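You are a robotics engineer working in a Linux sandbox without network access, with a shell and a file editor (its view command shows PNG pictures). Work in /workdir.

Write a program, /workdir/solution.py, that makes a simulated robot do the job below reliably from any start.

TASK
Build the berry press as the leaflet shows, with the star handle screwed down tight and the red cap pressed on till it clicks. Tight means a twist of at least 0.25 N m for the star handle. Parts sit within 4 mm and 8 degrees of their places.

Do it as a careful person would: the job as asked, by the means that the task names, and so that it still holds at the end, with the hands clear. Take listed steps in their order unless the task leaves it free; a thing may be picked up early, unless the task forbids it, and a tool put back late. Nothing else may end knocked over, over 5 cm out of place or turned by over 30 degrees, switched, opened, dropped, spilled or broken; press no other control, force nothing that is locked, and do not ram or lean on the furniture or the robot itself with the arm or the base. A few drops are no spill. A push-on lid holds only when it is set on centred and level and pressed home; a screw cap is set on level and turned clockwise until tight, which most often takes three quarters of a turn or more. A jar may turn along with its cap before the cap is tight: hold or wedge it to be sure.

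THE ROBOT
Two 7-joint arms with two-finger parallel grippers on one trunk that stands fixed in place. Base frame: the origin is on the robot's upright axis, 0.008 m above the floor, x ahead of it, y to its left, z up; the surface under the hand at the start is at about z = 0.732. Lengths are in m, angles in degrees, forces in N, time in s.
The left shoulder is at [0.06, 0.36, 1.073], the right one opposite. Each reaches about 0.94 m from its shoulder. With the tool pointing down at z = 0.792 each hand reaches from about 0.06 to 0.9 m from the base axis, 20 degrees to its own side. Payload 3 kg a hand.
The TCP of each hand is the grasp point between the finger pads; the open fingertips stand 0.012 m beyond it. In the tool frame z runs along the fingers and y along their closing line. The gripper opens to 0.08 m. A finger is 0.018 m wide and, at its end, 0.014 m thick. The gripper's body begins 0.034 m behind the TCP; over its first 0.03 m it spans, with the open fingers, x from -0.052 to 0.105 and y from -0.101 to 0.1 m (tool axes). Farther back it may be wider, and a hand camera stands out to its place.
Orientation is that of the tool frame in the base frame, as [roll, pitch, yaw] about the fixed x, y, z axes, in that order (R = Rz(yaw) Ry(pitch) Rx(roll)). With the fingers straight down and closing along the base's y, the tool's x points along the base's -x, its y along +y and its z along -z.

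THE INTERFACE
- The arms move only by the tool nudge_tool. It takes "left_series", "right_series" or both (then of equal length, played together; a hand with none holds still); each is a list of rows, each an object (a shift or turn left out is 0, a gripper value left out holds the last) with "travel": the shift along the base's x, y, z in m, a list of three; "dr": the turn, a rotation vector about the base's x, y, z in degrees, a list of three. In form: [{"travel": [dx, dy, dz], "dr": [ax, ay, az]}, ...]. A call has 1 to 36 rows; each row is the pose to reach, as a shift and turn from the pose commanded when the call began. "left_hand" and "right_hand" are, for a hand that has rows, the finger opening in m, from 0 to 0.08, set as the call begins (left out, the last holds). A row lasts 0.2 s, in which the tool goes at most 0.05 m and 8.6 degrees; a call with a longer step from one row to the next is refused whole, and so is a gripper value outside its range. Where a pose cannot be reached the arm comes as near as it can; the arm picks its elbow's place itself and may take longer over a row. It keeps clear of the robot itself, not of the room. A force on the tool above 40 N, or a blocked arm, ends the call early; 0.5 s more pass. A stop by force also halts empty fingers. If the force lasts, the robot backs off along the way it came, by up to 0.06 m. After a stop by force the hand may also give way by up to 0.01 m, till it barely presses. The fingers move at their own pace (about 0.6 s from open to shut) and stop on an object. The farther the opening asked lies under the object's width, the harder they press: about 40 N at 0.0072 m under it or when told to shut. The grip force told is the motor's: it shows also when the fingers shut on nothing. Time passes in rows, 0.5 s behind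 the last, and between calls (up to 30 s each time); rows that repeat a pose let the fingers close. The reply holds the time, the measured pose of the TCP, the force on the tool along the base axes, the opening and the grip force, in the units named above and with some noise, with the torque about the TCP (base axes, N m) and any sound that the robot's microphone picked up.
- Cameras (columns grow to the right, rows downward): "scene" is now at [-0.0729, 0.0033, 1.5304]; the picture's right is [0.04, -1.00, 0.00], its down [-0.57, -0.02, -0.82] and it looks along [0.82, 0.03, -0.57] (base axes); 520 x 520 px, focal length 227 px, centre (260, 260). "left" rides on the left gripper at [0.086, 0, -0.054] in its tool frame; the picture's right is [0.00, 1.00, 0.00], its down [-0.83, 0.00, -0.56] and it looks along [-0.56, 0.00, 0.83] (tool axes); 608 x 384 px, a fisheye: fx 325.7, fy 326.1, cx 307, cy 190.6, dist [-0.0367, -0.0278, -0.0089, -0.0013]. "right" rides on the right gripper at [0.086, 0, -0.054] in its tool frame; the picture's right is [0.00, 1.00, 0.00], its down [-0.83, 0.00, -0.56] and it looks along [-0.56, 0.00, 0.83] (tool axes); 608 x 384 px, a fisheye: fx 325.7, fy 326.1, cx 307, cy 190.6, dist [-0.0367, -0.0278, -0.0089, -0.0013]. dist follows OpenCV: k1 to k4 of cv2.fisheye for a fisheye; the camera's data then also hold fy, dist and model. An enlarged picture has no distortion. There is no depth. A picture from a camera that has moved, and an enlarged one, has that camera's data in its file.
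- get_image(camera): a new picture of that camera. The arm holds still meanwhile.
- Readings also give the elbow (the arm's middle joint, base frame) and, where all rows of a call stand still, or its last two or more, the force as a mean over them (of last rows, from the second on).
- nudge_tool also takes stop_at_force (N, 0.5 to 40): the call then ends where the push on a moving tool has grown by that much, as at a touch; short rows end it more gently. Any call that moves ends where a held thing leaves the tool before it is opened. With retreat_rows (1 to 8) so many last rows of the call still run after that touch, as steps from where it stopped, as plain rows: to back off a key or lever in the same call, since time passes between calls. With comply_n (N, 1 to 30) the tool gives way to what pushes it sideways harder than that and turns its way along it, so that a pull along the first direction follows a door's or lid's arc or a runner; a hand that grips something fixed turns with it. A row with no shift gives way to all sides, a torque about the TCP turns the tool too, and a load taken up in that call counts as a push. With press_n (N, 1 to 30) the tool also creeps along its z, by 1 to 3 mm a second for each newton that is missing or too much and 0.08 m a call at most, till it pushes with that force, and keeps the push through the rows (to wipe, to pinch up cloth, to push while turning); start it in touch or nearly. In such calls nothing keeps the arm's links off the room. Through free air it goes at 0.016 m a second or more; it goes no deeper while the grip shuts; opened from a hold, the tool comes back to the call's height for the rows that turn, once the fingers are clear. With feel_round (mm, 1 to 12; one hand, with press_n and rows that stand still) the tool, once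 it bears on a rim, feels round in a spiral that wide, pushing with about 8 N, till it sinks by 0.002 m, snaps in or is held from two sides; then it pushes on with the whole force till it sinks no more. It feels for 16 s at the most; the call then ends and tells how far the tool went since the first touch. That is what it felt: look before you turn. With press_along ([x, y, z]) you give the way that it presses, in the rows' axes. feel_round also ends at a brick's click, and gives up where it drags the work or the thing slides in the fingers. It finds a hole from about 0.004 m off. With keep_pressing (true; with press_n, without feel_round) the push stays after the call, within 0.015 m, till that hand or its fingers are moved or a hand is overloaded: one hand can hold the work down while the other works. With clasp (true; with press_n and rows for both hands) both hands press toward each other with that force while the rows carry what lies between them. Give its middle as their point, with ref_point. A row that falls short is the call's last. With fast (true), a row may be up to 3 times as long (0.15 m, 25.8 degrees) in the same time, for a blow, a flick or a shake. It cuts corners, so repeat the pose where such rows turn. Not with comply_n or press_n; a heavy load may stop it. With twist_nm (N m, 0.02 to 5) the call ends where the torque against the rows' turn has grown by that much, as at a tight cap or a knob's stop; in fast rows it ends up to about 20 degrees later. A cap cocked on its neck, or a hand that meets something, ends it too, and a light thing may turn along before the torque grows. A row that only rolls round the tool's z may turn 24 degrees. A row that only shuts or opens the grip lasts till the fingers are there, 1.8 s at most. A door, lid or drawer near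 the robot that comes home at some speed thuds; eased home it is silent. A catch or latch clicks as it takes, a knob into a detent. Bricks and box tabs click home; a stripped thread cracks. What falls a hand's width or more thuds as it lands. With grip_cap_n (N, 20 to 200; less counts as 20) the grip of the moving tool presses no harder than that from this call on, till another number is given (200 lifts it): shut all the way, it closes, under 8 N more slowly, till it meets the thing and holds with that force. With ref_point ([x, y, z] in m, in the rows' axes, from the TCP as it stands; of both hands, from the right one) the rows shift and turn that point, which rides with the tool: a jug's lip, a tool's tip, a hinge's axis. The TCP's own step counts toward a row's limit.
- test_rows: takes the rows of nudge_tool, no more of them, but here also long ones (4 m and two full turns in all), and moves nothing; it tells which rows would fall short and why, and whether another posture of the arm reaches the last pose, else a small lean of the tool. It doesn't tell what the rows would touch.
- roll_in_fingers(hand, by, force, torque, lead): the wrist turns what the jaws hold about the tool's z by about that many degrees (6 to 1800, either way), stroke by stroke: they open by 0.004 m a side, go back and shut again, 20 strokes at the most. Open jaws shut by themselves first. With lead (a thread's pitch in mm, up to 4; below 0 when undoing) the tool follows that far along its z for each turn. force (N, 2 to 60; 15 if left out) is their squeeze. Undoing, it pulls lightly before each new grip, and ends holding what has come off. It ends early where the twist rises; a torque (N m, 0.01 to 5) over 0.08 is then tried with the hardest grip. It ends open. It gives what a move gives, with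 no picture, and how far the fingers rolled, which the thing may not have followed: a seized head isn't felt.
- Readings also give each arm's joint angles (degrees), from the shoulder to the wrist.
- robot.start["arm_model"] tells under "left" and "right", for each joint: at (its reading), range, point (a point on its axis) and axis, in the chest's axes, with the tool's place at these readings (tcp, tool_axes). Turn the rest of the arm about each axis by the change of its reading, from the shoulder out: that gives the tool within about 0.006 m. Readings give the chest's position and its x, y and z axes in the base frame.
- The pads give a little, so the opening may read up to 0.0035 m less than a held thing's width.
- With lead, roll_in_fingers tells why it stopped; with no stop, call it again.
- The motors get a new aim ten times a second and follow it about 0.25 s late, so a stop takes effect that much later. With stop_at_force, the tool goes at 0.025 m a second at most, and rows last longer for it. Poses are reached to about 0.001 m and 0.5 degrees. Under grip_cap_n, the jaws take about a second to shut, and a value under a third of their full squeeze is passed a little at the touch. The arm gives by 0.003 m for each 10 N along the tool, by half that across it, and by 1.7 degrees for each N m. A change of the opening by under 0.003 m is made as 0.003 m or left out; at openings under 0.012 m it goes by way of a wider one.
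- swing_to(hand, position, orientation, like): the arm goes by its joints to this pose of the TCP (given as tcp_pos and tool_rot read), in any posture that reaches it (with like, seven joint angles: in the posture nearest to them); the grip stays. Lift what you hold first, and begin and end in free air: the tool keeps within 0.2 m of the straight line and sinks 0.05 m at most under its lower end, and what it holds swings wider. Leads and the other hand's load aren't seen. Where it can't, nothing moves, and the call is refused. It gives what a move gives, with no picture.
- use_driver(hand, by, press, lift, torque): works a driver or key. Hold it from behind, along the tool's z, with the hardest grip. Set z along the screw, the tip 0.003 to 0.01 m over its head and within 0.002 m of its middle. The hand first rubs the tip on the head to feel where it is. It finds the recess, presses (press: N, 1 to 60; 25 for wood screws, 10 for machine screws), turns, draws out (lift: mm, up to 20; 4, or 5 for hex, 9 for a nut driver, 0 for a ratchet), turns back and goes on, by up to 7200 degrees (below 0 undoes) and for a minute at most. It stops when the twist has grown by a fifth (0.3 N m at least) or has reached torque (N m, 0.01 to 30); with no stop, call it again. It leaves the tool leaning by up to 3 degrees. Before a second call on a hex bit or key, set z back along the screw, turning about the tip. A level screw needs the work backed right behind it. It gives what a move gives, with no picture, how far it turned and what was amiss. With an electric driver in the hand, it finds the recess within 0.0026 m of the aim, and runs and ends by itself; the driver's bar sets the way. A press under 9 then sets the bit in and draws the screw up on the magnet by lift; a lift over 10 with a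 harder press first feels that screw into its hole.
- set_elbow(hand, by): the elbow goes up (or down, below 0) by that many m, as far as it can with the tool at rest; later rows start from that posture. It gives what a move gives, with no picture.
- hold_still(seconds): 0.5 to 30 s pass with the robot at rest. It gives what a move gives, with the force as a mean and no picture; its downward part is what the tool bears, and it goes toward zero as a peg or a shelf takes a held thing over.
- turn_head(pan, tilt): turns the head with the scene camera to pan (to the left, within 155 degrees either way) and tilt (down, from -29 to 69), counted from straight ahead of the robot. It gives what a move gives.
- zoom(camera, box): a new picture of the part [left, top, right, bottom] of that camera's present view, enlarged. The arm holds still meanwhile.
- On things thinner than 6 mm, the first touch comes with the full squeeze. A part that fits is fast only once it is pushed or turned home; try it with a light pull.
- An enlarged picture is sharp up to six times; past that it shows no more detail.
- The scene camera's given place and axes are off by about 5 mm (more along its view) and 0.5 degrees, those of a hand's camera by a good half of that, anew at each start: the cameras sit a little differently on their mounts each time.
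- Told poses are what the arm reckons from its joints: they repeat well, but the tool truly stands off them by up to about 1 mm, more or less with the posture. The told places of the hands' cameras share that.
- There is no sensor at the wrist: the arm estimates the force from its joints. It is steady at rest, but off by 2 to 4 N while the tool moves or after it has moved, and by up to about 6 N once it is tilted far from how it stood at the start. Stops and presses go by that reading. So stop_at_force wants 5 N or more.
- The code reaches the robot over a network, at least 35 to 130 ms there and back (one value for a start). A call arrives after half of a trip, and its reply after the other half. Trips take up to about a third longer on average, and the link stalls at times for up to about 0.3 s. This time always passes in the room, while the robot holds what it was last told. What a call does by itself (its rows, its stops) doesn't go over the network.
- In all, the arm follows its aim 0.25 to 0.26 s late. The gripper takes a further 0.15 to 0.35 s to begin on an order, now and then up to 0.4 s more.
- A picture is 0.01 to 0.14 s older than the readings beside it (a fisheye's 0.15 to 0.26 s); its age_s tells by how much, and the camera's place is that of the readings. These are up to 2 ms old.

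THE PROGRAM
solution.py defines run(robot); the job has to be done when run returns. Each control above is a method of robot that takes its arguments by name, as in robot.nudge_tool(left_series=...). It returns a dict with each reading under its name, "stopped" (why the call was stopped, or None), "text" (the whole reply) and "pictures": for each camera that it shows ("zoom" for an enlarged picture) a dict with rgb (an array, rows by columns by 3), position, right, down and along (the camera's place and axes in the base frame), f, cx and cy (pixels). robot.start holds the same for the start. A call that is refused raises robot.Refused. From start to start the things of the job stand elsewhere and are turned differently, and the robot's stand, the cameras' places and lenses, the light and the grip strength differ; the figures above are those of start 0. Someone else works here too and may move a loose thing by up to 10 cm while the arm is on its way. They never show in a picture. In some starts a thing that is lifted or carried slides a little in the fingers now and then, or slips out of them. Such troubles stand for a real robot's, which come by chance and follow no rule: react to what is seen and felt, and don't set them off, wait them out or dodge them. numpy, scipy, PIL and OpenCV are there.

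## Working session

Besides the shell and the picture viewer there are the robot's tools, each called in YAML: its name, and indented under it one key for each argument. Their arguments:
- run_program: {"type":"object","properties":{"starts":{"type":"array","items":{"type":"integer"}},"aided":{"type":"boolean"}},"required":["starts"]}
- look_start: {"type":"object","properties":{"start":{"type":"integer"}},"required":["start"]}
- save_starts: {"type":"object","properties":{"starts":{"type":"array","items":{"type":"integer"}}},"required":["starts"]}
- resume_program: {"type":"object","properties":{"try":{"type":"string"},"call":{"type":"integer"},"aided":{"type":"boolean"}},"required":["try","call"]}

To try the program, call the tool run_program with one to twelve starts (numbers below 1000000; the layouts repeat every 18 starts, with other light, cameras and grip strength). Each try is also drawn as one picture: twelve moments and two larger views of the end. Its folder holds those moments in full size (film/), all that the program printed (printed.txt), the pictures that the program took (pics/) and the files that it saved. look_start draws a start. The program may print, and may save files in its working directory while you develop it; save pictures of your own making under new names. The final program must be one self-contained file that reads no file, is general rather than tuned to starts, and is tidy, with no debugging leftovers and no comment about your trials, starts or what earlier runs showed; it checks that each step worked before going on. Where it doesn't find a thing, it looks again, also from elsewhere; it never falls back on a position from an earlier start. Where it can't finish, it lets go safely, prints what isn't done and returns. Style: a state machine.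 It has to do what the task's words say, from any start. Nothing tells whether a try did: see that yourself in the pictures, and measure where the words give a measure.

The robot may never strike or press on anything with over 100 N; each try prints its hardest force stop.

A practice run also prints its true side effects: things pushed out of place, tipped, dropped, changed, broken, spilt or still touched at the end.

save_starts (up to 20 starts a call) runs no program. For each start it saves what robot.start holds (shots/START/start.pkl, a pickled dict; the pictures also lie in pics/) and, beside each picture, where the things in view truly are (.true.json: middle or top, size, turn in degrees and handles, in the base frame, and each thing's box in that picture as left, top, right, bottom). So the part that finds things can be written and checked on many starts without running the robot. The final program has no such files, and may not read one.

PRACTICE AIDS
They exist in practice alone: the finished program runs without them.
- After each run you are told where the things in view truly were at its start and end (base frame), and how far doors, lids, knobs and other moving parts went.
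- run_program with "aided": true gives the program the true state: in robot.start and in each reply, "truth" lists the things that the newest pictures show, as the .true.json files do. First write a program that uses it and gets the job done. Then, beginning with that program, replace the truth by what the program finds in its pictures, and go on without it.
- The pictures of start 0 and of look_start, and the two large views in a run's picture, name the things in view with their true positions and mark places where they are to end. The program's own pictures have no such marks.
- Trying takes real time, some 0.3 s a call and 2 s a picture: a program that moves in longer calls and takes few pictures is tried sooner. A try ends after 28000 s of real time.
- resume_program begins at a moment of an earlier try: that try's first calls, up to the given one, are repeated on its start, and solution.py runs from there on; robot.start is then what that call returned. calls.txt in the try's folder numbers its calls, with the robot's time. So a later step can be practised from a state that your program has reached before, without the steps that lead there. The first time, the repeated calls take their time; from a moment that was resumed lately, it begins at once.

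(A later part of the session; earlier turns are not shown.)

run_program:
  starts: [108,118,120,119]
  aided: true

```text
start 108: the program ran to its end; ended at 1051 s after 544 calls; force stops 0; side effects: none; picture: runs/035_start108/film.png
truly, at the start (base frame, m): berry press pan middle [0.654, 0.003, 0.826], turned -84.0 degrees; oak stave middle [0.695, 0.153, 0.786], turned -84.0 degrees; oak stave middle [0.69, 0.205, 0.786], turned -84.0 degrees; oak stave middle [0.685, 0.257, 0.786], turned -84.0 degrees; oak stave middle [0.679, 0.308, 0.786], turned -84.0 degrees; oak stave middle [0.596, 0.143, 0.786], turned -84.0 degrees; oak stave middle [0.591, 0.195, 0.786], turned -84.0 degrees; oak stave middle [0.585, 0.246, 0.786], turned -84.0 degrees; oak stave middle [0.58, 0.298, 0.786], turned -84.0 degrees; basket hoop middle [0.734, -0.169, 0.75], turned -84.0 degrees; pressing plate middle [0.742, -0.358, 0.762], turned -84.0 degrees; spacer block middle [0.625, -0.408, 0.76], turned 82.0 degrees; thrust washer middle [0.616, -0.198, 0.746], turned 47.0 degrees; star handle middle [0.586, -0.315, 0.753], turned 3.0 degrees; spindle cap middle [0.532, 0.273, 0.751], turned -131.0 degrees; press parts board middle [0.661, 0.004, 0.744], turned -84.0 degrees
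truly, at the end (base frame, m): berry press pan middle [0.654, 0.003, 0.826], turned -84.0 degrees; oak stave middle [0.62, 0.0, 0.798], turned -174.0 degrees; oak stave middle [0.695, 0.041, 0.798], turned -129.0 degrees; oak stave middle [0.661, 0.05, 0.798], turned 96.0 degrees; oak stave middle [0.63, 0.034, 0.798], turned -39.0 degrees; oak stave middle [0.712, 0.009, 0.798], turned 6.0 degrees; oak stave middle [0.637, -0.031, 0.798], turned 51.0 degrees; oak stave middle [0.702, -0.025, 0.798], turned -39.0 degrees; oak stave middle [0.671, -0.041, 0.799], turned 97.0 degrees; basket hoop middle [0.666, 0.005, 0.817], turned -79.0 degrees; pressing plate middle [0.666, 0.004, 0.792], turned -48.0 degrees; spacer block middle [0.666, 0.004, 0.835], turned 179.0 degrees; thrust washer middle [0.666, 0.004, 0.862], turned 24.0 degrees; star handle middle [0.666, 0.004, 0.879], turned -40.0 degrees; spindle cap middle [0.666, 0.004, 0.91], turned -158.0 degrees

start 118: the program ran to its end; ended at 1005 s after 547 calls; force stops 0; side effects: none; picture: runs/035_start118/film.png
truly, at the start (base frame, m): berry press pan middle [0.733, 0.03, 0.828], turned 3.0 degrees; oak stave middle [0.821, 0.165, 0.788], turned -92.0 degrees; oak stave middle [0.823, 0.217, 0.788], turned -92.0 degrees; oak stave middle [0.825, 0.269, 0.788], turned -92.0 degrees; oak stave middle [0.827, 0.321, 0.788], turned -92.0 degrees; oak stave middle [0.721, 0.168, 0.788], turned -92.0 degrees; oak stave middle [0.723, 0.22, 0.788], turned -92.0 degrees; oak stave middle [0.725, 0.272, 0.788], turned -92.0 degrees; oak stave middle [0.727, 0.324, 0.788], turned -92.0 degrees; basket hoop middle [0.815, -0.16, 0.752], turned -92.0 degrees; pressing plate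 middle [0.799, -0.337, 0.764], turned 52.0 degrees; spacer block middle [0.66, -0.163, 0.765], turned -15.0 degrees; thrust washer middle [0.641, -0.302, 0.748], turned -4.0 degrees; star handle middle [0.629, -0.377, 0.746], turned -157.0 degrees; spindle cap middle [0.623, 0.253, 0.743], turned 87.0 degrees; press parts board middle [0.766, 0.022, 0.745], turned -92.0 degrees
truly, at the end (base frame, m): berry press pan middle [0.733, 0.03, 0.828], turned 3.0 degrees; oak stave middle [0.735, -0.003, 0.8], turned -85.0 degrees; oak stave middle [0.767, 0.012, 0.8], turned -43.0 degrees; oak stave middle [0.686, 0.039, 0.8], turned -177.0 degrees; oak stave middle [0.778, 0.045, 0.8], turned -177.0 degrees; oak stave middle [0.698, 0.073, 0.8], turned 138.0 degrees; oak stave middle [0.729, 0.088, 0.8], turned -87.0 degrees; oak stave middle [0.701, 0.008, 0.8], turned -131.0 degrees; oak stave middle [0.763, 0.077, 0.8], turned -132.0 degrees; basket hoop middle [0.732, 0.044, 0.818], turned -89.0 degrees; pressing plate middle [0.731, 0.042, 0.794], turned 100.0 degrees; spacer block middle [0.732, 0.043, 0.837], turned 48.0 degrees; thrust washer middle [0.731, 0.042, 0.864], turned 91.0 degrees; star handle middle [0.732, 0.042, 0.881], turned -14.0 degrees; spindle cap middle [0.623, 0.253, 0.743], turned 87.0 degrees

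start 120: the program ran to its end; ended at 1684 s after 798 calls; force stops 0; side effects: none; picture: runs/035_start120/film.png
truly, at the start (base frame, m): berry press pan middle [0.646, 0.052, 0.827], turned -92.0 degrees; oak stave middle [0.708, 0.195, 0.787], turned -92.0 degrees; oak stave middle [0.71, 0.247, 0.787], turned -92.0 degrees; oak stave middle [0.711, 0.299, 0.787], turned -92.0 degrees; oak stave middle [0.713, 0.351, 0.787], turned -92.0 degrees; oak stave middle [0.608, 0.198, 0.787], turned -92.0 degrees; oak stave middle [0.61, 0.25, 0.787], turned -92.0 degrees; oak stave middle [0.611, 0.302, 0.787], turned -92.0 degrees; oak stave middle [0.613, 0.354, 0.787], turned -92.0 degrees; basket hoop middle [0.703, -0.13, 0.751], turned -92.0 degrees; pressing plate middle [0.672, -0.356, 0.76], turned 67.0 degrees; spacer block middle [0.51, -0.068, 0.761], turned 97.0 degrees; thrust washer middle [0.775, -0.285, 0.745], turned 178.0 degrees; star handle middle [0.546, -0.261, 0.754], turned 133.0 degrees; spindle cap middle [0.662, 0.255, 0.752], turned -72.0 degrees; berry press leaflet middle [0.915, -0.242, 0.866], turned -90.0 degrees
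truly, at the end (base frame, m): berry press pan middle [0.647, 0.051, 0.827], turned -92.0 degrees; oak stave middle [0.704, 0.05, 0.799], turned 178.0 degrees; oak stave middle [0.627, 0.085, 0.799], turned 133.0 degrees; oak stave middle [0.66, 0.097, 0.799], turned -92.0 degrees; oak stave middle [0.692, 0.082, 0.799], turned -137.0 degrees; oak stave middle [0.613, 0.052, 0.799], turned 178.0 degrees; oak stave middle [0.69, 0.017, 0.799], turned -47.0 degrees; oak stave middle [0.625, 0.019, 0.799], turned 43.0 degrees; oak stave middle [0.657, 0.005, 0.799], turned 88.0 degrees; basket hoop middle [0.657, 0.051, 0.817], turned -29.0 degrees; pressing plate middle [0.658, 0.05, 0.793], turned 126.0 degrees; spacer block middle [0.659, 0.051, 0.836], turned -36.0 degrees; thrust washer middle [0.658, 0.051, 0.863], turned 160.0 degrees; star handle middle [0.659, 0.051, 0.88], turned -107.0 degrees; spindle cap middle [0.659, 0.051, 0.91], turned -89.0 degrees

start 119: the program ran to its end; ended at 1019 s after 519 calls; force stops 0; side effects: none; picture: runs/035_start119/film.png
truly, at the start (base frame, m): berry press pan middle [0.687, -0.039, 0.824], turned -174.0 degrees; oak stave middle [0.703, 0.109, 0.784], turned -88.0 degrees; oak stave middle [0.701, 0.161, 0.784], turned -88.0 degrees; oak stave middle [0.699, 0.213, 0.784], turned -88.0 degrees; oak stave middle [0.696, 0.265, 0.784], turned -88.0 degrees; oak stave middle [0.603, 0.105, 0.784], turned -88.0 degrees; oak stave middle [0.601, 0.157, 0.784], turned -88.0 degrees; oak stave middle [0.599, 0.209, 0.784], turned -88.0 degrees; oak stave middle [0.597, 0.261, 0.784], turned -88.0 degrees; basket hoop middle [0.751, -0.221, 0.748], turned 94.0 degrees; pressing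 plate middle [0.762, -0.429, 0.76], turned 24.0 degrees; spacer block middle [0.574, -0.197, 0.761], turned 99.0 degrees; thrust washer middle [0.528, -0.128, 0.742], turned 124.0 degrees; star handle middle [0.536, -0.441, 0.743], turned 87.0 degrees; spindle cap middle [0.788, 0.239, 0.74], turned 54.0 degrees; press parts board middle [0.658, -0.038, 0.742], turned -88.0 degrees
truly, at the end (base frame, m): berry press pan middle [0.669, -0.025, 0.824], turned -159.0 degrees; oak stave middle [0.716, -0.02, 0.796], turned -159.0 degrees; oak stave middle [0.633, -0.018, 0.796], turned 156.0 degrees; oak stave middle [0.692, 0.006, 0.796], turned -114.0 degrees; oak stave middle [0.656, 0.006, 0.796], turned 111.0 degrees; oak stave middle [0.63, -0.053, 0.796], turned 20.0 degrees; oak stave middle [0.715, -0.055, 0.796], turned -25.0 degrees; oak stave middle [0.654, -0.079, 0.796], turned 66.0 degrees; oak stave middle [0.69, -0.08, 0.796], turned 111.0 degrees; basket hoop middle [0.674, -0.037, 0.815], turned 115.0 degrees; pressing plate middle [0.673, -0.037, 0.79], turned 31.0 degrees; spacer block middle [0.673, -0.037, 0.833], turned -76.0 degrees; thrust washer middle [0.673, -0.036, 0.86], turned -151.0 degrees; star handle middle [0.673, -0.037, 0.877], turned 179.0 degrees; spindle cap middle [0.673, -0.037, 0.907], turned 15.0 degrees
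```

```bash
cd /workdir; ls runs | tail -8; grep -E '^[a-z_]+: |Not done|Traceback' runs/035_start*/printed.txt | cut -c1-220 | head -60; wc -l src/*.py
```

```text
031_start108
032_start118
033_start118
034_start118
035_start108
035_start118
035_start119
035_start120
runs/035_start108/printed.txt:inspect: the pressing plate is not where it should be
runs/035_start118/printed.txt:approach: the red cap is not where it should be
runs/035_start118/printed.txt:approach: the red cap is not where it should be
runs/035_start118/printed.txt:approach: the red cap is not where it should be
runs/035_start118/printed.txt:approach: the red cap is not where it should be
runs/035_start118/printed.txt:approach: the red cap is not where it should be
runs/035_start118/printed.txt:approach: the red cap is not where it should be
runs/035_start118/printed.txt:Not done: red cap
runs/035_start119/printed.txt:approach: the washer is not where it should be
runs/035_start120/printed.txt:inspect: the pressing plate is not where it should be
runs/035_start120/printed.txt:find: the pressing plate is not to be seen
runs/035_start120/printed.txt:find: the pressing plate is not to be seen
  108 src/a_head.py
  129 src/b_shapes.py
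  143 src/c_parts.py
  254 src/d_vision.py
   72 src/e_kin.py
  228 src/f_arm.py
  161 src/g_scene.py
  507 src/h_build.py
 1602 total
```

```bash
cd /workdir; cat src/a_head.py src/c_parts.py
```

```text
"""Build the berry press: staves, hoop, plate, spacer, washer, star handle, cap.

Every part is known by its shape. The head camera finds it roughly and a hand
camera fits the shape to the picture's edges: where the part lies, how it sits
in the fingers, and whether it ended in its place. Grips and paths are chosen
against the arms' reach and a model of everything seen so far. The class Build
at the end is the state machine. Lengths are in m, angles in degrees, and poses
are 4 x 4 matrices in the base frame unless said otherwise.
"""
from copy import copy
from dataclasses import dataclass
from functools import cache
from itertools import combinations, islice, product

import cv2
import numpy as np
from numpy.linalg import inv, norm
from scipy.spatial import ConvexHull, KDTree
from scipy.spatial.distance import cdist
from scipy.spatial.transform import Rotation

MM = 0.001
UP = np.array([0.0, 0.0, 1.0])


# --------------------------------------------------------------------- poses

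def shift(x=0.0, y=0.0, z=0.0):
    pose = np.eye(4)
    pose[:3, 3] = x, y, z
    return pose


def turn(axis, degrees):
    pose = np.eye(4)
    pose[:3, :3] = Rotation.from_euler(axis, degrees, degrees=True).as_matrix()
    return pose


def leaning(heading, lean):
    """A tool that points down and by `lean` towards the heading, its camera on that side."""
    return turn("z", heading) @ turn("y", -lean) @ turn("x", 180)


def carry(pose, points):
    """The points of a frame, seen from outside it."""
    return np.asarray(points) @ pose[:3, :3].T + pose[:3, 3]


def within(pose, points):
    """Outside points, seen from within a frame."""
    return (np.asarray(points) - pose[:3, 3]) @ pose[:3, :3]


def nudged(pose, travel=(0, 0, 0), spin=(0, 0, 0)):
    """The pose, shifted and spun (a rotation vector, radians) about its own origin."""
    result = pose.copy()
    result[:3, :3] = cv2.Rodrigues(np.array(spin, float))[0] @ pose[:3, :3]
    result[:3, 3] += travel
    return result


def raised(pose, height):
    return nudged(pose, UP * height)


def placed(pose, point):
    return nudged(pose, np.asarray(point) - pose[:3, 3])


def change(first, second):
    """The travel and spin that lead from one pose to another."""
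    spin = Rotation.from_matrix(second[:3, :3] @ first[:3, :3].T).as_rotvec()
    return second[:3, 3] - first[:3, 3], spin


def through(poses, step=0.04, degrees=7.5):
    """Evenly spaced poses along a path, after its first one."""
    legs = [change(first, second) for first, second in zip(poses, poses[1:])]
    lengths = [max(norm(travel) / step, np.degrees(norm(spin)) / degrees, 1e-6) for travel, spin in legs]
    marks = np.cumsum([0] + lengths)
    path = []
    for done in np.interp(spaced(0, marks[-1], 1)[1:], marks, range(len(poses))):
        leg = min(int(done), len(legs) - 1)
        path.append(nudged(poses[leg], *np.multiply(legs[leg], done - leg)))
    return path


def unit(vectors):
    return vectors / np.maximum(norm(vectors, axis=-1, keepdims=True), 1e-12)


def angle(first, second):
    return np.degrees(np.arccos(np.clip(unit(first) @ unit(second), -1, 1)))


def bearing(vector):
    return np.degrees(np.arctan2(vector[1], vector[0]))


def spaced(first, last, step):
    return np.linspace(first, last, int(np.ceil(norm(np.subtract(last, first)) / step)) + 1)


def lattice(*axes):
    return np.stack(np.meshgrid(*axes, indexing="ij"), -1).reshape(-1, len(axes))


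# ------------------------------------------------------------------ the parts
# The pan's origin is the middle of its underside, that of every other part its centre.

@dataclass(eq=False)
class Thing:
    shape: Shape
    pose: np.ndarray = None

    @property
    def place(self):
        return self.pose[:3, 3]

    @property
    def skin(self):
        return carry(self.pose, self.shape.skin)

    def gap(self, points, most=0.03):
        return self.shape.gap(within(self.pose, points), most)

    def hides(self, points, eye):
        return self.shape.hides(within(self.pose, points), within(self.pose, eye))


@dataclass(eq=False)
class Hold:
    tool: np.ndarray        # the tool's pose in the frame of the upright part
    width: float
    cost: float


@dataclass(eq=False)
class Kind:
    name: str
    shape: Shape
    turns: list             # the turns that leave it as it is
    holds: list
    rests: list             # the ways it can lie on a level top, upright first
    seats: list = ()        # where it belongs, in the pan's frame
    entry: float = 0.0      # from how far above its seat it is guided
    drop: float = 0.0       # from how far above its seat it may be let go
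    proud: float = 0.0      # how far above its seat it stays till it is fastened
    clarity: float = 0.6    # the share of its edges that a picture has to bear out


@dataclass(eq=False)
class Part(Thing):
    kind: Kind = None
    seat: np.ndarray = None     # the seat that it was given
    last_seen: np.ndarray = None
    mounted: bool = False       # it is on the press
    done: bool = False          # and needs no more fastening

    def lose(self, last_seen):
        self.pose, self.last_seen = None, last_seen
        self.mounted = self.done = False


def turns(count, either_way_up=False):
    flips = (0, 180) if either_way_up else (0,)
    return [turn("x", flip) @ turn("z", 360 * k / count) for flip in flips for k in range(count)]


def holds(width, point, heading, costs):
    """Holds across a width at a point (mm), one for each lean that has a cost."""
    return [Hold(shift(*MM * np.array(point)) @ leaning(heading, lean), width * MM, cost)
            for lean, cost in costs.items()]


def rests(height, tipped=(0, 0), headings=(0,)):
    return [shift(z=height * MM) @ turn("xyz", (*tipped, heading)) for heading in headings]


def any_rests(kind):
    """Poses every way up, each with the part's lowest point at height 0."""
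    spins = np.random.default_rng(0).normal(size=(6000 // len(kind.turns), 4))
    poses = [nudged(np.eye(4), spin=spin) for spin in Rotation.from_quat(spins).as_rotvec()]
    return [raised(pose, -carry(pose, kind.shape.skin)[:, 2].min()) for pose in poses]


SLOT = np.array([[41, -15, 30], [51, -15, 30], [51, 15, 30], [41, 15, 30]])
SPOUT_AND_POSTS = Shape(
    Block([lattice((-12, 12), [-82], (10, 24)), lattice((-7, 7), [-108], (10, 20))]),
    *(Tube(4.2, 12, 66, at=polar(59.6, 22.5 + 90 * k)) for k in range(4)))
STAVE_CORNERS = np.vstack([lattice((-4.5, 4.5), (-14.5, 14.5), (-41.2, 41.2)),
                           lattice((-2.6, 2.6), (-12.5, 12.5), (-45, 45))])
# At these leans the spindle passes between the gripper's body and its camera.
ROUND_SPINDLE = {46: 0, 54: 0.4}
ANY_LEAN = {**ROUND_SPINDLE, 22: 0.3, 0: 0.3}

PAN = Kind(
    "pan",
    Shape(Tube(83.8, 11, 24, bore=78.8), Tube(79.5, 0, 12, crown=83.5), *SPOUT_AND_POSTS.solids,
          Block([polar(59.3, 22.5 + 45 * k, z) for k in range(8) for z in (12, 30)]),
          Tube(5.7, 30, 141), Tube(4.2, 140, 168), Tube(4.2, 168, 170, crown=2.8),
          marks=[carry(pose, SLOT[[side - 1, side]]) for pose in turns(8) for side in range(4)]),
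    turns(24), holds(11.4, (0, 0, 90), 0, {48: 0}), rests(0, headings=(0, 15, 30)), clarity=0.5)
STAVE = Kind(
    "stave", Shape(Block(STAVE_CORNERS)), turns(2, True),
    holds(9, (0, -5.5, 37), 90, {38: 0}) + holds(9, (0, -2, 38), 90, {46: 0.3, 54: 1, -46: 2})
    + holds(9, (0, -10, 36), 90, {31: 0.4})
    + holds(29, (-11, 0, 36), 180, {-35: 3, -50: 3, -65: 3}) + holds(29, (-9, 0, 36), 0, {70: 3.5}),
    rests(4.5, (0, 90), range(0, 180, 9)) + rests(14.5, (90, 0), range(0, 180, 12)),
    [pose @ shift(0.046, 0, 0.057) for pose in turns(8)], entry=0.018, drop=0.012)
HOOP = Kind(
    "hoop", Shape(Tube(57.4, -9, 9, bore=54.5)), turns(24, True),
    holds(4.4, (0, -56, 11), 0, ROUND_SPINDLE) + holds(4.4, (0, 56, 11), 0, ROUND_SPINDLE),
    rests(9), [shift(z=0.075)], entry=0.036, drop=0.034)
PLATE = Kind(
    "pressing plate", Shape(Tube(39, -18, -8.8, bore=6.5), Tube(14, -8.8, 21, bore=6.5)), turns(24),
    holds(28, (0, 0, 14), 0, ROUND_SPINDLE),
    rests(21), [shift(z=0.051)], entry=0.140, drop=0.07)
SPACER = Kind(
    "spacer", Shape(Tube(22.8, -21.7, 21.7, bore=6.7)), turns(24, True),
    holds(46, (0, 0, 15), 0, {**ROUND_SPINDLE, -46: 1.5}),
    rests(22) + rests(23, (0, 90), range(0, 180, 15)), [shift(z=0.094)], entry=0.098, drop=0.02)
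WASHER = Kind(
    "washer", Shape(Tube(14.7, -5, 5, bore=7.4)), turns(24, True),
    holds(30, (0, 0, 10.5), 0, {**ROUND_SPINDLE, 22: 0.3, 62: 1.2}) + holds(30, (0, 0, 8), 0, {0: 0.3}),
    rests(5) + rests(15, (0, 90), range(0, 180, 15)), [shift(z=0.121)], entry=0.054, drop=0.025)
HANDLE = Kind(
    "star handle",
    Shape(Tube(13.5, -12, -3.5, bore=6.4), Tube(20.7, -4, 12, bore=6.4),
          *(Tube(6.4, -4, 12, at=polar(19.6, 60 * k)) for k in range(6))),
    turns(6), holds(48, (0, 0, 7), 0, ANY_LEAN),
    rests(12, headings=(0, 20, 40)) + rests(24, (90, 0), range(0, 360, 20)),
    [shift(z=0.138)], entry=0.044, drop=0.016, proud=0.008, clarity=0.52)
CAP = Kind(
    "red cap", Shape(Tube(9, -10, 6, bore=5), Tube(9, 6, 10, crown=4.8)), turns(24),
    holds(18, (0, 0, 8), 0, ANY_LEAN) + holds(18, (-4, 0, 11), 0, {35: 1.2})
    + holds(18, (-6.5, 0, 3), 180, {-35: 1.5, -50: 1.5, -65: 1.5}),
    rests(10) + rests(9, (0, 90), range(0, 360, 20)), [shift(z=0.168)], entry=0.012, drop=0.005, proud=0.002)

# The board's origin is the middle of its top, with x to the back and the rack on the left.
BOARD = box((-128, 128), (-390, 390), (-9, 0))
TABLE = box((-700, 500), (-900, 900), (-400, -9))
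LEAFLET_CORNERS = np.vstack([lattice((-96, 96), (-210, 210), [0]), lattice((54, 57), (-210, 210), [265])])
LEAFLET = Shape(Block(LEAFLET_CORNERS))
BEHIND_BOARD = Block([lattice((135, 500), (-600, 30), [-9]), lattice((285, 500), (-600, 30), [270])])
HOLDERS = [shift(x, y, 0.045) @ turn("z", 90) for y, x in lattice(0.145 + 0.052 * np.arange(4), (-0.05, 0.05))]
RACK = Shape(*(box((-10, 10), (-22, 22), (-45, -31), pose) for pose in HOLDERS))
BOARD_WITH_STAVES = Shape(BOARD, *(Block(STAVE_CORNERS, pose) for pose in HOLDERS))
```

```bash
cd /workdir; cat src/h_build.py
```

```text
# ---------------------------------------------------------- the state machine

HOVER = 0.05        # how far above a grip the hand waits
MARGIN = 0.010      # how far above its guide a part waits
PICK_ROOM = 0.014   # how much wider than a part the fingers come down
LET_GO = 0.007      # and how much wider they let go of it
SQUEEZE = 0.004     # how far the hands aim into a hoop that they clasp
TIGHT = 0.42        # the twist that the handle is given, in N m


def clasping(heading, lean):
    """A half-open hand beside the hoop, with a corner of each fingertip on the middle of its wall."""
    tool = leaning(heading, lean)
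    corners = carry(tool, lattice((-0.009, 0.009), [0], [FINGERTIP]))
    wall = np.sqrt(HOOP.shape.high[0] ** 2 - (HALF_OPEN / 2) ** 2)
    return placed(tool, [wall, 0, 0] - corners[corners[:, 0].argmin()])


def squeezing(clasp, depth):
    """A clasp that aims into the hoop's wall."""
    return nudged(clasp, -depth * unit(clasp[:3, 3] * [1, 1, 0]))


def pushing(clasp):
    """A clasp moved up, so that the fingertips' slanted ends bear on the hoop's rim."""
    return nudged(clasp, HOOP.shape.high[2] * UP + 0.006 * clasp[:3, 0] * np.sign(clasp[2, 0]))


CLASPS = [clasping(0, -26), clasping(0, -38), clasping(180, 50)]


class Build:
    """Each state is a method that does one step, checks it and returns the next state."""

    TRIES = 6

    def __init__(self, robot):
        self.link = Link(robot)
        self.scene = Scene(self.link)
        self.arms = [Arm(self.link, side) for side in ("left", "right")]
        self.part = self.hold = self.grasp = None
        self.fallback, self.setbacks = self.survey, 0

    def run(self):
        state = self.survey
        while state:
            try:
                state = state()
            except Trouble as trouble:
                print(f"{state.__name__}: {trouble}")
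                self.setbacks += 1
                state = self.recover if self.setbacks < self.TRIES else self.give_up

    # Helpers

    def use(self, arm):
        for other in self.arms:
            if other is not arm:
                other.go_home(self.scene.obstacles())
        self.arm = arm or self.arm

    def look_at(self, part, like, *asides):
        top = part.place + UP * (part.skin[:, 2].max() - part.place[2] + MM)
        self.arm.go_look(top, 0.12 + part.shape.size / 2.5, like, self.scene.obstacles(), asides)
        return self.arm.view()

    def look_over(self, point):
        """Two wide views of what lies round a point, by the nearer arm."""
        self.use(min(self.arms, key=lambda arm: norm(point - arm.linkage.shoulder)))
        target, views = np.r_[point[:2], self.scene.bench.place[2] + 0.05], []
        for side in (-60, 60):
            like = leaning(bearing(point - self.arm.linkage.shoulder) + side, 56)
            self.arm.go_look(target, 0.25, like, self.scene.obstacles())
            views.append(self.arm.view())
        return views

    def measure(self, part, views, travel, spin):
        """Fit a part to the views. If they don't show it, it counts as lost."""
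        doubt = Doubt(part, travel, spin)
        if fit(doubt, views, self.scene.things()) < part.kind.clarity:
            part.lose(doubt.start)
            raise Trouble(f"the {part.kind.name} is not where it should be")

    def check_seat(self, part, fall=0.0):
        """Look at a part that may have fallen some way towards its seat, and tell its misfit."""
        part.pose = raised(part.pose, -0.7 * fall)
        views = [self.look_at(part, self.arm.pose, aside) for aside in (-20, 20)]
        self.scene.track_pan(views)
        self.measure(part, views, (2, 2, 2 + 0.4 * fall / MM), (5, 5, 20 if part.kind is HANDLE else 2))
        return self.scene.misfit(part)

    def pick_stance(self, arm, part, hold, limit=np.inf):
        tools = [part.pose @ turned @ hold.tool for turned in part.kind.turns]
        return arm.stance(tools, hold.width + PICK_ROOM, self.scene.obstacles(part), MM * np.arange(4), HOVER, limit)

    def put_stance(self, arm, part, hold, limit=np.inf):
        """The stance in which a part gets to the first free seat that its hold allows."""
        kind, obstacles = part.kind, self.scene.obstacles(part)
        for seat in self.scene.free_seats(kind):
            tools = [self.scene.pan.pose @ seat @ turned @ hold.tool for turned in kind.turns]
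            stance = arm.stance(tools, hold.width + LET_GO, obstacles, spaced(kind.proud + MM, kind.drop, 1.5 * MM),
                                kind.entry + MARGIN, limit)
            if stance:
                return stance
        return Stance()

    def park_stance(self, arm, part, hold, limit=np.inf):
        """The stance in which a part is stood down upright, to be taken anew."""
        tools = [stand @ turned @ hold.tool for stand in self.scene.stands(part.kind) for turned in part.kind.turns]
        return arm.stance(tools, hold.width + LET_GO, self.scene.obstacles(part), MM * np.arange(1, 9), HOVER, limit)

    def plan(self, part):
        """Choose the arm, hold and grasp that get a part to its seat most easily, or else to a handier place."""
        for goal_stance in self.put_stance, self.park_stance:
            least, choice = np.inf, None
            for hold, arm in product(part.kind.holds, self.arms):
                cost = hold.cost + 0.7 * (arm is not self.arm)
                grasp = self.pick_stance(arm, part, hold, least - cost) if cost < least else Stance()
                cost += grasp.cost
                if cost < least:
                    cost += goal_stance(arm, part, hold, least - cost).cost
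                if cost < least:
                    least, choice = cost, (arm, hold, grasp)
            if choice:
                arm, self.hold, self.grasp = choice
                return self.use(arm)
        part.lose(part.pose)
        raise Trouble(f"there is no way to take the {part.kind.name}")

    def hover_pose(self, tool):
        """Where the open fingers wait before they go down on both sides of a part."""
        return nudged(tool, HOVER * unit(UP - tool[2, 1] * tool[:3, 1]))

    def take(self, part, tool, width):
        """Go down from the hover, and close the fingers on a part."""
        self.arm.move(nudged(tool, 0.6 * change(tool, self.hover_pose(tool))[0]), width + PICK_ROOM)
        if self.arm.lower(tool) > 3 * MM:
            raise Trouble(f"the hand met something on its way to the {part.kind.name}")
        self.arm.grip(0)
        self.check_grip(part, width)

    def check_grip(self, part, width):
        if not max(width - 4.5 * MM, 1.5 * MM) < self.arm.opening < width + 2.5 * MM:
            raise Trouble(f"the {part.kind.name} is not in the fingers")

    def check_load(self):
        """See how the part sits in the fingers. Gives the view and the part as it hangs there."""
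        arm, things = self.arm, self.scene.things()
        self.check_grip(self.part, self.hold.width)
        view = arm.view()
        still, slid = (Thing(arm.load.shape, arm.pose @ arm.load.pose) for _ in range(2))
        shares = {still: fit(Doubt(still, (1, 0.4, 1), 0.4, arm.pose), [view], things) + 0.06,
                  slid: fit(Doubt(slid, (4, 0.4, 4), (1, 8, 1), arm.pose), [view], things)}
        held = max(shares, key=shares.get)
        if shares[held] < 0.4:
            raise Trouble(f"the {self.part.kind.name} is not to be made out in the fingers")
        arm.load.pose = inv(arm.pose) @ held.pose
        self.hold = Hold(inv(arm.load.pose), self.hold.width, 0)
        return view, held

    def let_go(self):
        arm = self.arm
        self.part.pose, arm.load = arm.pose @ arm.load.pose, None
        arm.grip(self.hold.width + LET_GO)
        arm.move(raised(arm.pose, HOVER), step=0.012)

    def take_stock(self):
        """Take the hands away and see with the head camera what has moved. Gives its view."""
        self.use(None)
        view = self.scene.overview()
        if not self.scene.track_pan([view]):
            self.scene.find_pan(view)
        self.scene.take_stock(view, self.arm.load and self.part)
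        return view

    def stand_over(self, choices, opening, *touched):
        """Hover over the easiest pose of the first choice of poses that an arm gets to. Gives that pose."""
        obstacles = self.scene.obstacles(*touched)
        for tools in choices:
            stances = {arm: arm.stance(tools, opening, obstacles, [0], HOVER) for arm in self.arms}
            arm = min(stances, key=lambda arm: stances[arm].cost + 0.5 * (arm is not self.arm))
            if stances[arm]:
                self.use(arm)
                arm.travel(raised(stances[arm].tool, HOVER), stances[arm].joints, self.scene.obstacles(), opening)
                return stances[arm].tool
        raise Trouble("neither arm gets to the press")

    def clasp_stances(self, pose, hoop):
        """For each arm its stance, on opposite sides of the hoop; the arm that is at the press comes first."""
        obstacles, choices = self.scene.obstacles(hoop), []
        arms = sorted(self.arms, key=lambda arm: arm is not self.arm)
        for heading in np.arange(45, 136, 15) - bearing(pose[:3, 0]):
            sides = {arm: pose @ turn("z", heading + 180 * (arm.side == "right")) for arm in arms}
            choices.append({arm: arm.stance(side @ CLASPS, HALF_OPEN, obstacles, [0], HOVER) for arm, side in sides.items()})
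        stances = min(choices, key=lambda choice: sum(stance.cost for stance in choice.values()))
        if not all(stances.values()):
            raise Trouble("the hands do not both get to the hoop")
        return stances

    def work_both_hands(self, hoop, start, path):
        """Clasp the hoop, which is at `start`, from two sides, and lead each hand along the path of its clasp."""
        series = {}
        for arm, stance in self.clasp_stances(start, hoop).items():
            tools = path(inv(start) @ stance.tool)
            things = self.scene.things() + [other.hand for other in self.arms if other is not arm]
            arm.travel(raised(tools[0], HOVER), stance.joints, Obstacles(self.scene.bench, things), HALF_OPEN)
            arm.move(tools[0], step=0.008)
            count = 35 // (len(tools) - 1)
            series |= arm.rows([nudged(first, *np.multiply(change(first, second), min(row / (count - 1), 1)))
                                for first, second in zip(tools, tools[1:]) for row in range(1, count + 1)])
        self.link.call("nudge_tool", **series)
        for arm in self.arms:
            arm.move(raised(arm.pose, HOVER), step=0.012)
        self.use(self.arm)

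    def check_hoop(self, slack):
        """Look at the hoop, which may hang anywhere along the staves. Tells whether it is in its place."""
        hoop = self.scene.first(HOOP)
        hoop.pose = raised(self.scene.pan.pose @ hoop.seat, HOOP.drop)
        beside, above, lean = self.check_seat(hoop, HOOP.drop)
        hoop.done = np.hypot(beside, above) < slack and lean < 4
        return hoop.done

    def hardship(self, pans):
        """For each pose of the pan, the strain of the hardest reach that building on it takes."""
        def easiest(arm, tools):
            poses = (np.array(pans)[:, None] @ tools).reshape(-1, 4, 4)
            return arm.linkage.solve(poses)[1].reshape(len(pans), -1).min(1)
        left, right = self.arms
        upright = [shift(z=0.23) @ turned @ leaning(0, 0) for turned in turns(3)]
        plate = [shift(z=0.21) @ turned @ PLATE.holds[0].tool for turned in turns(8)]
        jobs = [easiest(left, [seat @ turned @ STAVE.holds[0].tool for turned in turns(2)]) for seat in STAVE.seats]
        jobs += [easiest(right, plate), np.minimum(easiest(left, upright), easiest(right, upright))]
        return np.max(jobs, 0)

    def best_stand(self):
        """Where on the board the pan is easiest to work on, without moving it needlessly."""
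        scene, pan = self.scene, self.scene.pan
        clutter = scene.obstacles(pan).points[:-1]
        stands, costs = [pan.pose], [-0.8]
        for x, y, degrees in lattice(spaced(-0.08, 0.04, 0.015), spaced(-0.06, 0.06, 0.015), (-15, 0, 15)):
            stand = nudged(placed(pan.pose, carry(scene.bench.pose, [x, y, 0])), spin=np.radians(degrees) * UP)
            room = min(Thing(PAN.shape, pose).gap(clutter).min() for pose in through([pan.pose, stand], 0.03, 20))
            if room > 6 * MM:
                stands.append(stand)
                costs.append(4 * norm(stand[:3, 3] - pan.place) + abs(degrees) / 150 + 10 * (0.03 - room))
        return stands[np.argmin(self.hardship(stands) + costs)]

    # States: getting ready

    def survey(self):
        for arm in self.arms:
            arm.move(arm.home)
        view = self.scene.overview()
        self.scene.find_pan(view)
        self.scene.find_board(view)
        return self.calibrate

    def calibrate(self):
        """Look at the pan from all round, to learn its place and how the cameras sit."""
        scene, views = self.scene, []
        for arm in self.arms:
            ahead = bearing(scene.pan.place - arm.linkage.shoulder)
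            for heading, lean in (-80, 0), (-35, 72), (35, 72), (80, 0):
                arm.go_look(scene.pan.place + 0.06 * UP, 0.26, leaning(ahead + heading, lean), scene.obstacles())
                views.append(arm.view())
            arm.go_home(scene.obstacles())
        overview = scene.overview()
        if calibrate(scene.pan, [overview, *views], scene.things()) < PAN.clarity:
            raise Trouble("the views of the pan do not agree")
        scene.orient_pan(views)
        scene.find_board(overview)
        scene.find_leaflet([scene.glance(), overview])
        scene.take_stock(overview)
        return self.arrange

    def arrange(self):
        """Bring the pan nearer, by its spindle, if some of its slots are out of easy reach."""
        pan, (hold,) = self.scene.pan, PAN.holds
        stand = self.best_stand()
        if stand is pan.pose:
            return self.next_part
        tool = self.stand_over([[pan.pose @ turned @ hold.tool for turned in PAN.turns]], hold.width + PICK_ROOM)
        if not self.scene.track_pan([self.arm.view()]):
            raise Trouble("the pan is not where it was")
        self.take(pan, tool, hold.width)
        goal = stand @ inv(pan.pose) @ self.arm.pose
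        self.arm.follow(through([self.arm.pose, raised(self.arm.pose, 0.014), raised(goal, 0.014), goal], 0.006, 2))
        pan.pose = placed(stand, stand[:3, 3] + change(goal, self.arm.pose)[0] * [1, 1, 0])
        self.arm.grip(hold.width + PICK_ROOM)
        self.arm.move(raised(self.arm.pose, 0.11))
        views = [self.look_at(pan, self.arm.pose, aside) for aside in (-15, 15)]
        if fit(Doubt(pan, (6, 6, 0.5), (0.01, 0.01, 10)), views, self.scene.things()) < PAN.clarity:
            raise Trouble("the pan is not where it was set down")
        self.scene.orient_pan(views)
        if np.isinf(self.hardship([pan.pose])[0]):
            raise Trouble("the pan is still out of reach")
        return self.next_part

    # States: one part after the other

    def next_part(self):
        """Go on in the leaflet's order; of the staves, take the handiest."""
        def effort(part):
            if part.pose is None:
                return np.inf
            return min(99, *(self.pick_stance(arm, part, part.kind.holds[0]).cost for arm in self.arms))
        self.fallback = self.find
        due = [part for part in self.scene.parts if not part.done]
        if not due:
            return self.finish
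        self.part = part = min((part for part in due if part.kind is due[0].kind), key=effort)
        if part.pose is None:
            return self.find
        if part.mounted:
            return {HOOP: self.settle, HANDLE: self.screw, CAP: self.press}[part.kind]
        return self.inspect if self.scene.is_on(part) else self.approach

    def find(self):
        """See what has moved. Look for a lost part where it was last, then all over the table."""
        scene, part = self.scene, self.part
        view = self.take_stock()
        places = [carry(scene.bench.pose, [x, y, 0]) for x, y in product((0.05, -0.2), (0.24, -0.24, 0, 0.42, -0.42))]
        if (part.pose is not None
                or part.last_seen is not None and scene.search_nearby(part, self.look_over(part.last_seen[:3, 3]))
                or scene.search_all_over(part, [view], part.kind.rests)
                or any(other.kind is part.kind and not other.mounted and other.pose is not None for other in scene.parts)
                or any(scene.search_all_over(part, self.look_over(place), part.kind.rests) for place in places)):
            return self.next_part
        raise Trouble(f"the {part.kind.name} is not to be seen")

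    def approach(self):
        """Measure the part from two sides, the second time from right above the grip."""
        part = self.part
        large = part.kind in (STAVE, HOOP)
        self.plan(part)
        views = [self.look_at(part, self.grasp.tool, -30, 30)]
        self.measure(part, views, 4 if large else (7, 7, 4), 3 if large else 12)
        for _ in range(4):
            self.plan(part)
            hover = self.hover_pose(self.grasp.tool)
            if len(views) > 1 and self.arm.is_at(hover, 0.012):
                return self.pick
            self.arm.travel(hover, self.grasp.joints, self.scene.obstacles(), self.hold.width + 2 * PICK_ROOM)
            views.append(self.arm.view())
            self.measure(part, views, 3, 2 if large else 6)
        raise Trouble(f"no grip on the {part.kind.name} could be settled on")

    def pick(self):
        part, arm = self.part, self.arm
        self.take(part, self.grasp.tool, self.hold.width)
        arm.load = Thing(part.shape, inv(arm.pose) @ raised(self.grasp.tool, -self.grasp.lift) @ inv(self.hold.tool))
        part.lose(part.pose)
        arm.move(raised(arm.pose, 0.035), step=0.006)
        self.check_load()
        return self.carry

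    def carry(self):
        """Bring the part over its seat, till a picture shows the two in line."""
        part, arm = self.part, self.arm
        for looks in range(5):
            self.grasp = self.put_stance(arm, part, self.hold)
            if not self.grasp:
                return self.park
            hover = raised(self.grasp.tool, part.kind.entry + MARGIN - self.grasp.lift)
            if looks and arm.is_at(hover, 0.004):
                arm.move(raised(hover, -MARGIN / 2))
                return self.insert
            if arm.is_at(hover, 0.03):
                arm.move(hover, step=0.01)
            else:
                arm.travel(hover, self.grasp.joints, self.scene.obstacles())
            view, held = self.check_load()
            if not self.scene.track_pan([view], [held]):
                self.take_stock()
        raise Trouble(f"the {part.kind.name} could not be lined up with its seat")

    def insert(self):
        part, arm = self.part, self.arm
        self.link.sounds.clear()
        guided = part.kind.entry - self.grasp.lift - 5 * MM
        short = arm.lower(self.grasp.tool)
        if short > guided and part.kind is STAVE:
            arm.follow([arm.pose] * 2, press_n=8, feel_round=5)
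            short = arm.pose[2, 3] - self.grasp.tool[2, 3]
        elif guided > short > 3 * MM:
            short = arm.lower(self.grasp.tool, 12)
        self.check_grip(part, self.hold.width)
        if short > max(guided, 1.5 * MM):
            arm.move(raised(arm.pose, MARGIN))
            raise Trouble(f"the {part.kind.name} caught on the way to its seat")
        self.let_go()
        return self.inspect

    def inspect(self):
        """See whether the part has gone down to its seat."""
        scene, part = self.scene, self.part
        beside, above, _ = self.check_seat(part, scene.misfit(part)[1] - part.kind.proud)
        if not scene.is_on(part):
            raise Trouble(f"the {part.kind.name} is {beside / MM:.0f} mm beside and {above / MM:.0f} mm above its seat")
        part.seat = scene.nearest_seat(part)
        if part.kind is PLATE:  # leaning staves may hold it up till the spacer comes down on it
            part.pose = scene.pan.pose @ part.seat
        part.mounted, part.done, self.setbacks = True, part.kind not in (HOOP, HANDLE, CAP), 0
        return self.next_part

    def park(self):
        """Stand the part down, to take it anew with a better grip."""
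        stance = self.park_stance(self.arm, self.part, self.hold)
        if not stance:
            raise Trouble(f"there is no place to stand the {self.part.kind.name}")
        self.arm.travel(raised(stance.tool, 0.03), stance.joints, self.scene.obstacles())
        self.arm.lower(stance.tool)
        self.let_go()
        return self.approach

    # States: fastening

    def settle(self):
        """The hoop tends to catch on the staves. Both hands push it down, and centre it on its posts."""
        def push_down(clasp):
            poses = raised(askew, 0.012), askew, raised(seat, -5.5 * MM)
            return [pose @ pushing(clasp) for pose in poses] + [raised(seat, 0.01) @ squeezing(pushing(clasp), -LET_GO)]

        def centre(clasp):
            centred = raised(seat, 3 * MM)
            poses = askew, placed(seat, [*hoop.place[:2], centred[2, 3]]), centred, raised(seat, -MM)
            return [askew @ squeezing(clasp, -LET_GO), *(pose @ squeezing(clasp, SQUEEZE) for pose in poses),
                    seat @ squeezing(clasp, -LET_GO)]

        hoop = self.part
        for slack in MM * np.array([2.2, 2.4, 2.8, 3.4]):
            seat = self.scene.pan.pose @ hoop.seat
            askew = nudged(placed(seat, hoop.place), spin=np.cross(UP, hoop.pose[:3, 2]) * np.sign(hoop.pose[2, 2]))
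            self.work_both_hands(hoop, askew, push_down if self.scene.misfit(hoop)[1] > 1.8 * MM else centre)
            if self.check_hoop(slack):
                return self.next_part
        raise Trouble("the hoop does not settle on its posts")

    def screw(self):
        part, pan = self.part, self.scene.pan
        width = HANDLE.holds[0].width
        upright = shift(*pan.place[:2], part.place[2] + 5 * MM) @ turn("z", bearing(part.pose[:3, 0]))
        tool = self.stand_over([[upright @ turned @ leaning(0, 0) for turned in turns(6)]], width + PICK_ROOM, part)
        self.take(part, tool, width)
        for _ in range(6):
            reply = self.link.call("roll_in_fingers", hand=self.arm.side, by=720, force=30, torque=TIGHT, lead=1.25)
            if reply["stopped"]:
                break
            self.arm.move(shift(*pan.place[:2], self.arm.pose[2, 3]) @ leaning(bearing(self.arm.pose[:3, 0]), 0))
        self.arm.move(raised(self.arm.pose, HOVER), WIDE_OPEN, step=0.01)
        above = self.check_seat(part, self.scene.misfit(part)[1])[1]
        if "torque asked for" not in (reply["stopped"] or "") or above > 3.5 * MM:
            raise Trouble("the star handle is not down tight")
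        part.done = True
        return self.next_part

    def press(self):
        part, pan = self.part, self.scene.pan
        top = pan.pose @ part.seat @ shift(z=CAP.shape.high[2] + CAP.proud + FINGERTIP)
        tool = self.stand_over([[top @ turned @ leaning(0, 0) for turned in turns(12)]], 0, part, pan)
        self.arm.lower(raised(tool, 2 * MM))
        free = self.arm.reading("contact_force")[2]
        for _ in range(14):
            clicked = any("snap" in sound or "click" in sound for sound in self.link.sounds)
            if clicked or self.arm.reading("contact_force")[2] - free > 32:
                break
            self.arm.move(raised(self.arm.pose, -1.5 * MM))
        self.arm.move(raised(self.arm.pose, HOVER))
        if self.check_seat(part)[1] > 3 * MM or not clicked:
            raise Trouble("the red cap has not clicked home")
        part.done = True
        return self.next_part

    # States: ends and mishaps

    def finish(self):
        """See that the hoop has kept its place, and take the hands away."""
        if not self.check_hoop(3.4 * MM):
            raise Trouble("the hoop has shifted")
        self.use(None)
        print("The press is built.")

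    def recover(self):
        """Get the hand clear, and take the work up again."""
        arm = self.arm
        if arm.load and arm.opening > 1.5 * MM:
            return self.carry if self.setbacks % 3 else self.park
        if arm.load:
            self.part.lose(arm.pose @ arm.load.pose)
            arm.load = None
        arm.back_off()
        return self.fallback

    def give_up(self):
        """Put down what is held, take the hands away and tell what is left."""
        for step in [self.park] * bool(self.arm.load) + [self.arm.back_off, lambda: self.use(None)]:
            try:
                step()
            except Trouble as trouble:
                print(trouble)
        print("Not done:", ", ".join(part.kind.name for part in self.scene.parts if not part.done) or "the last look")


def run(robot):
    Build(robot).run()
```

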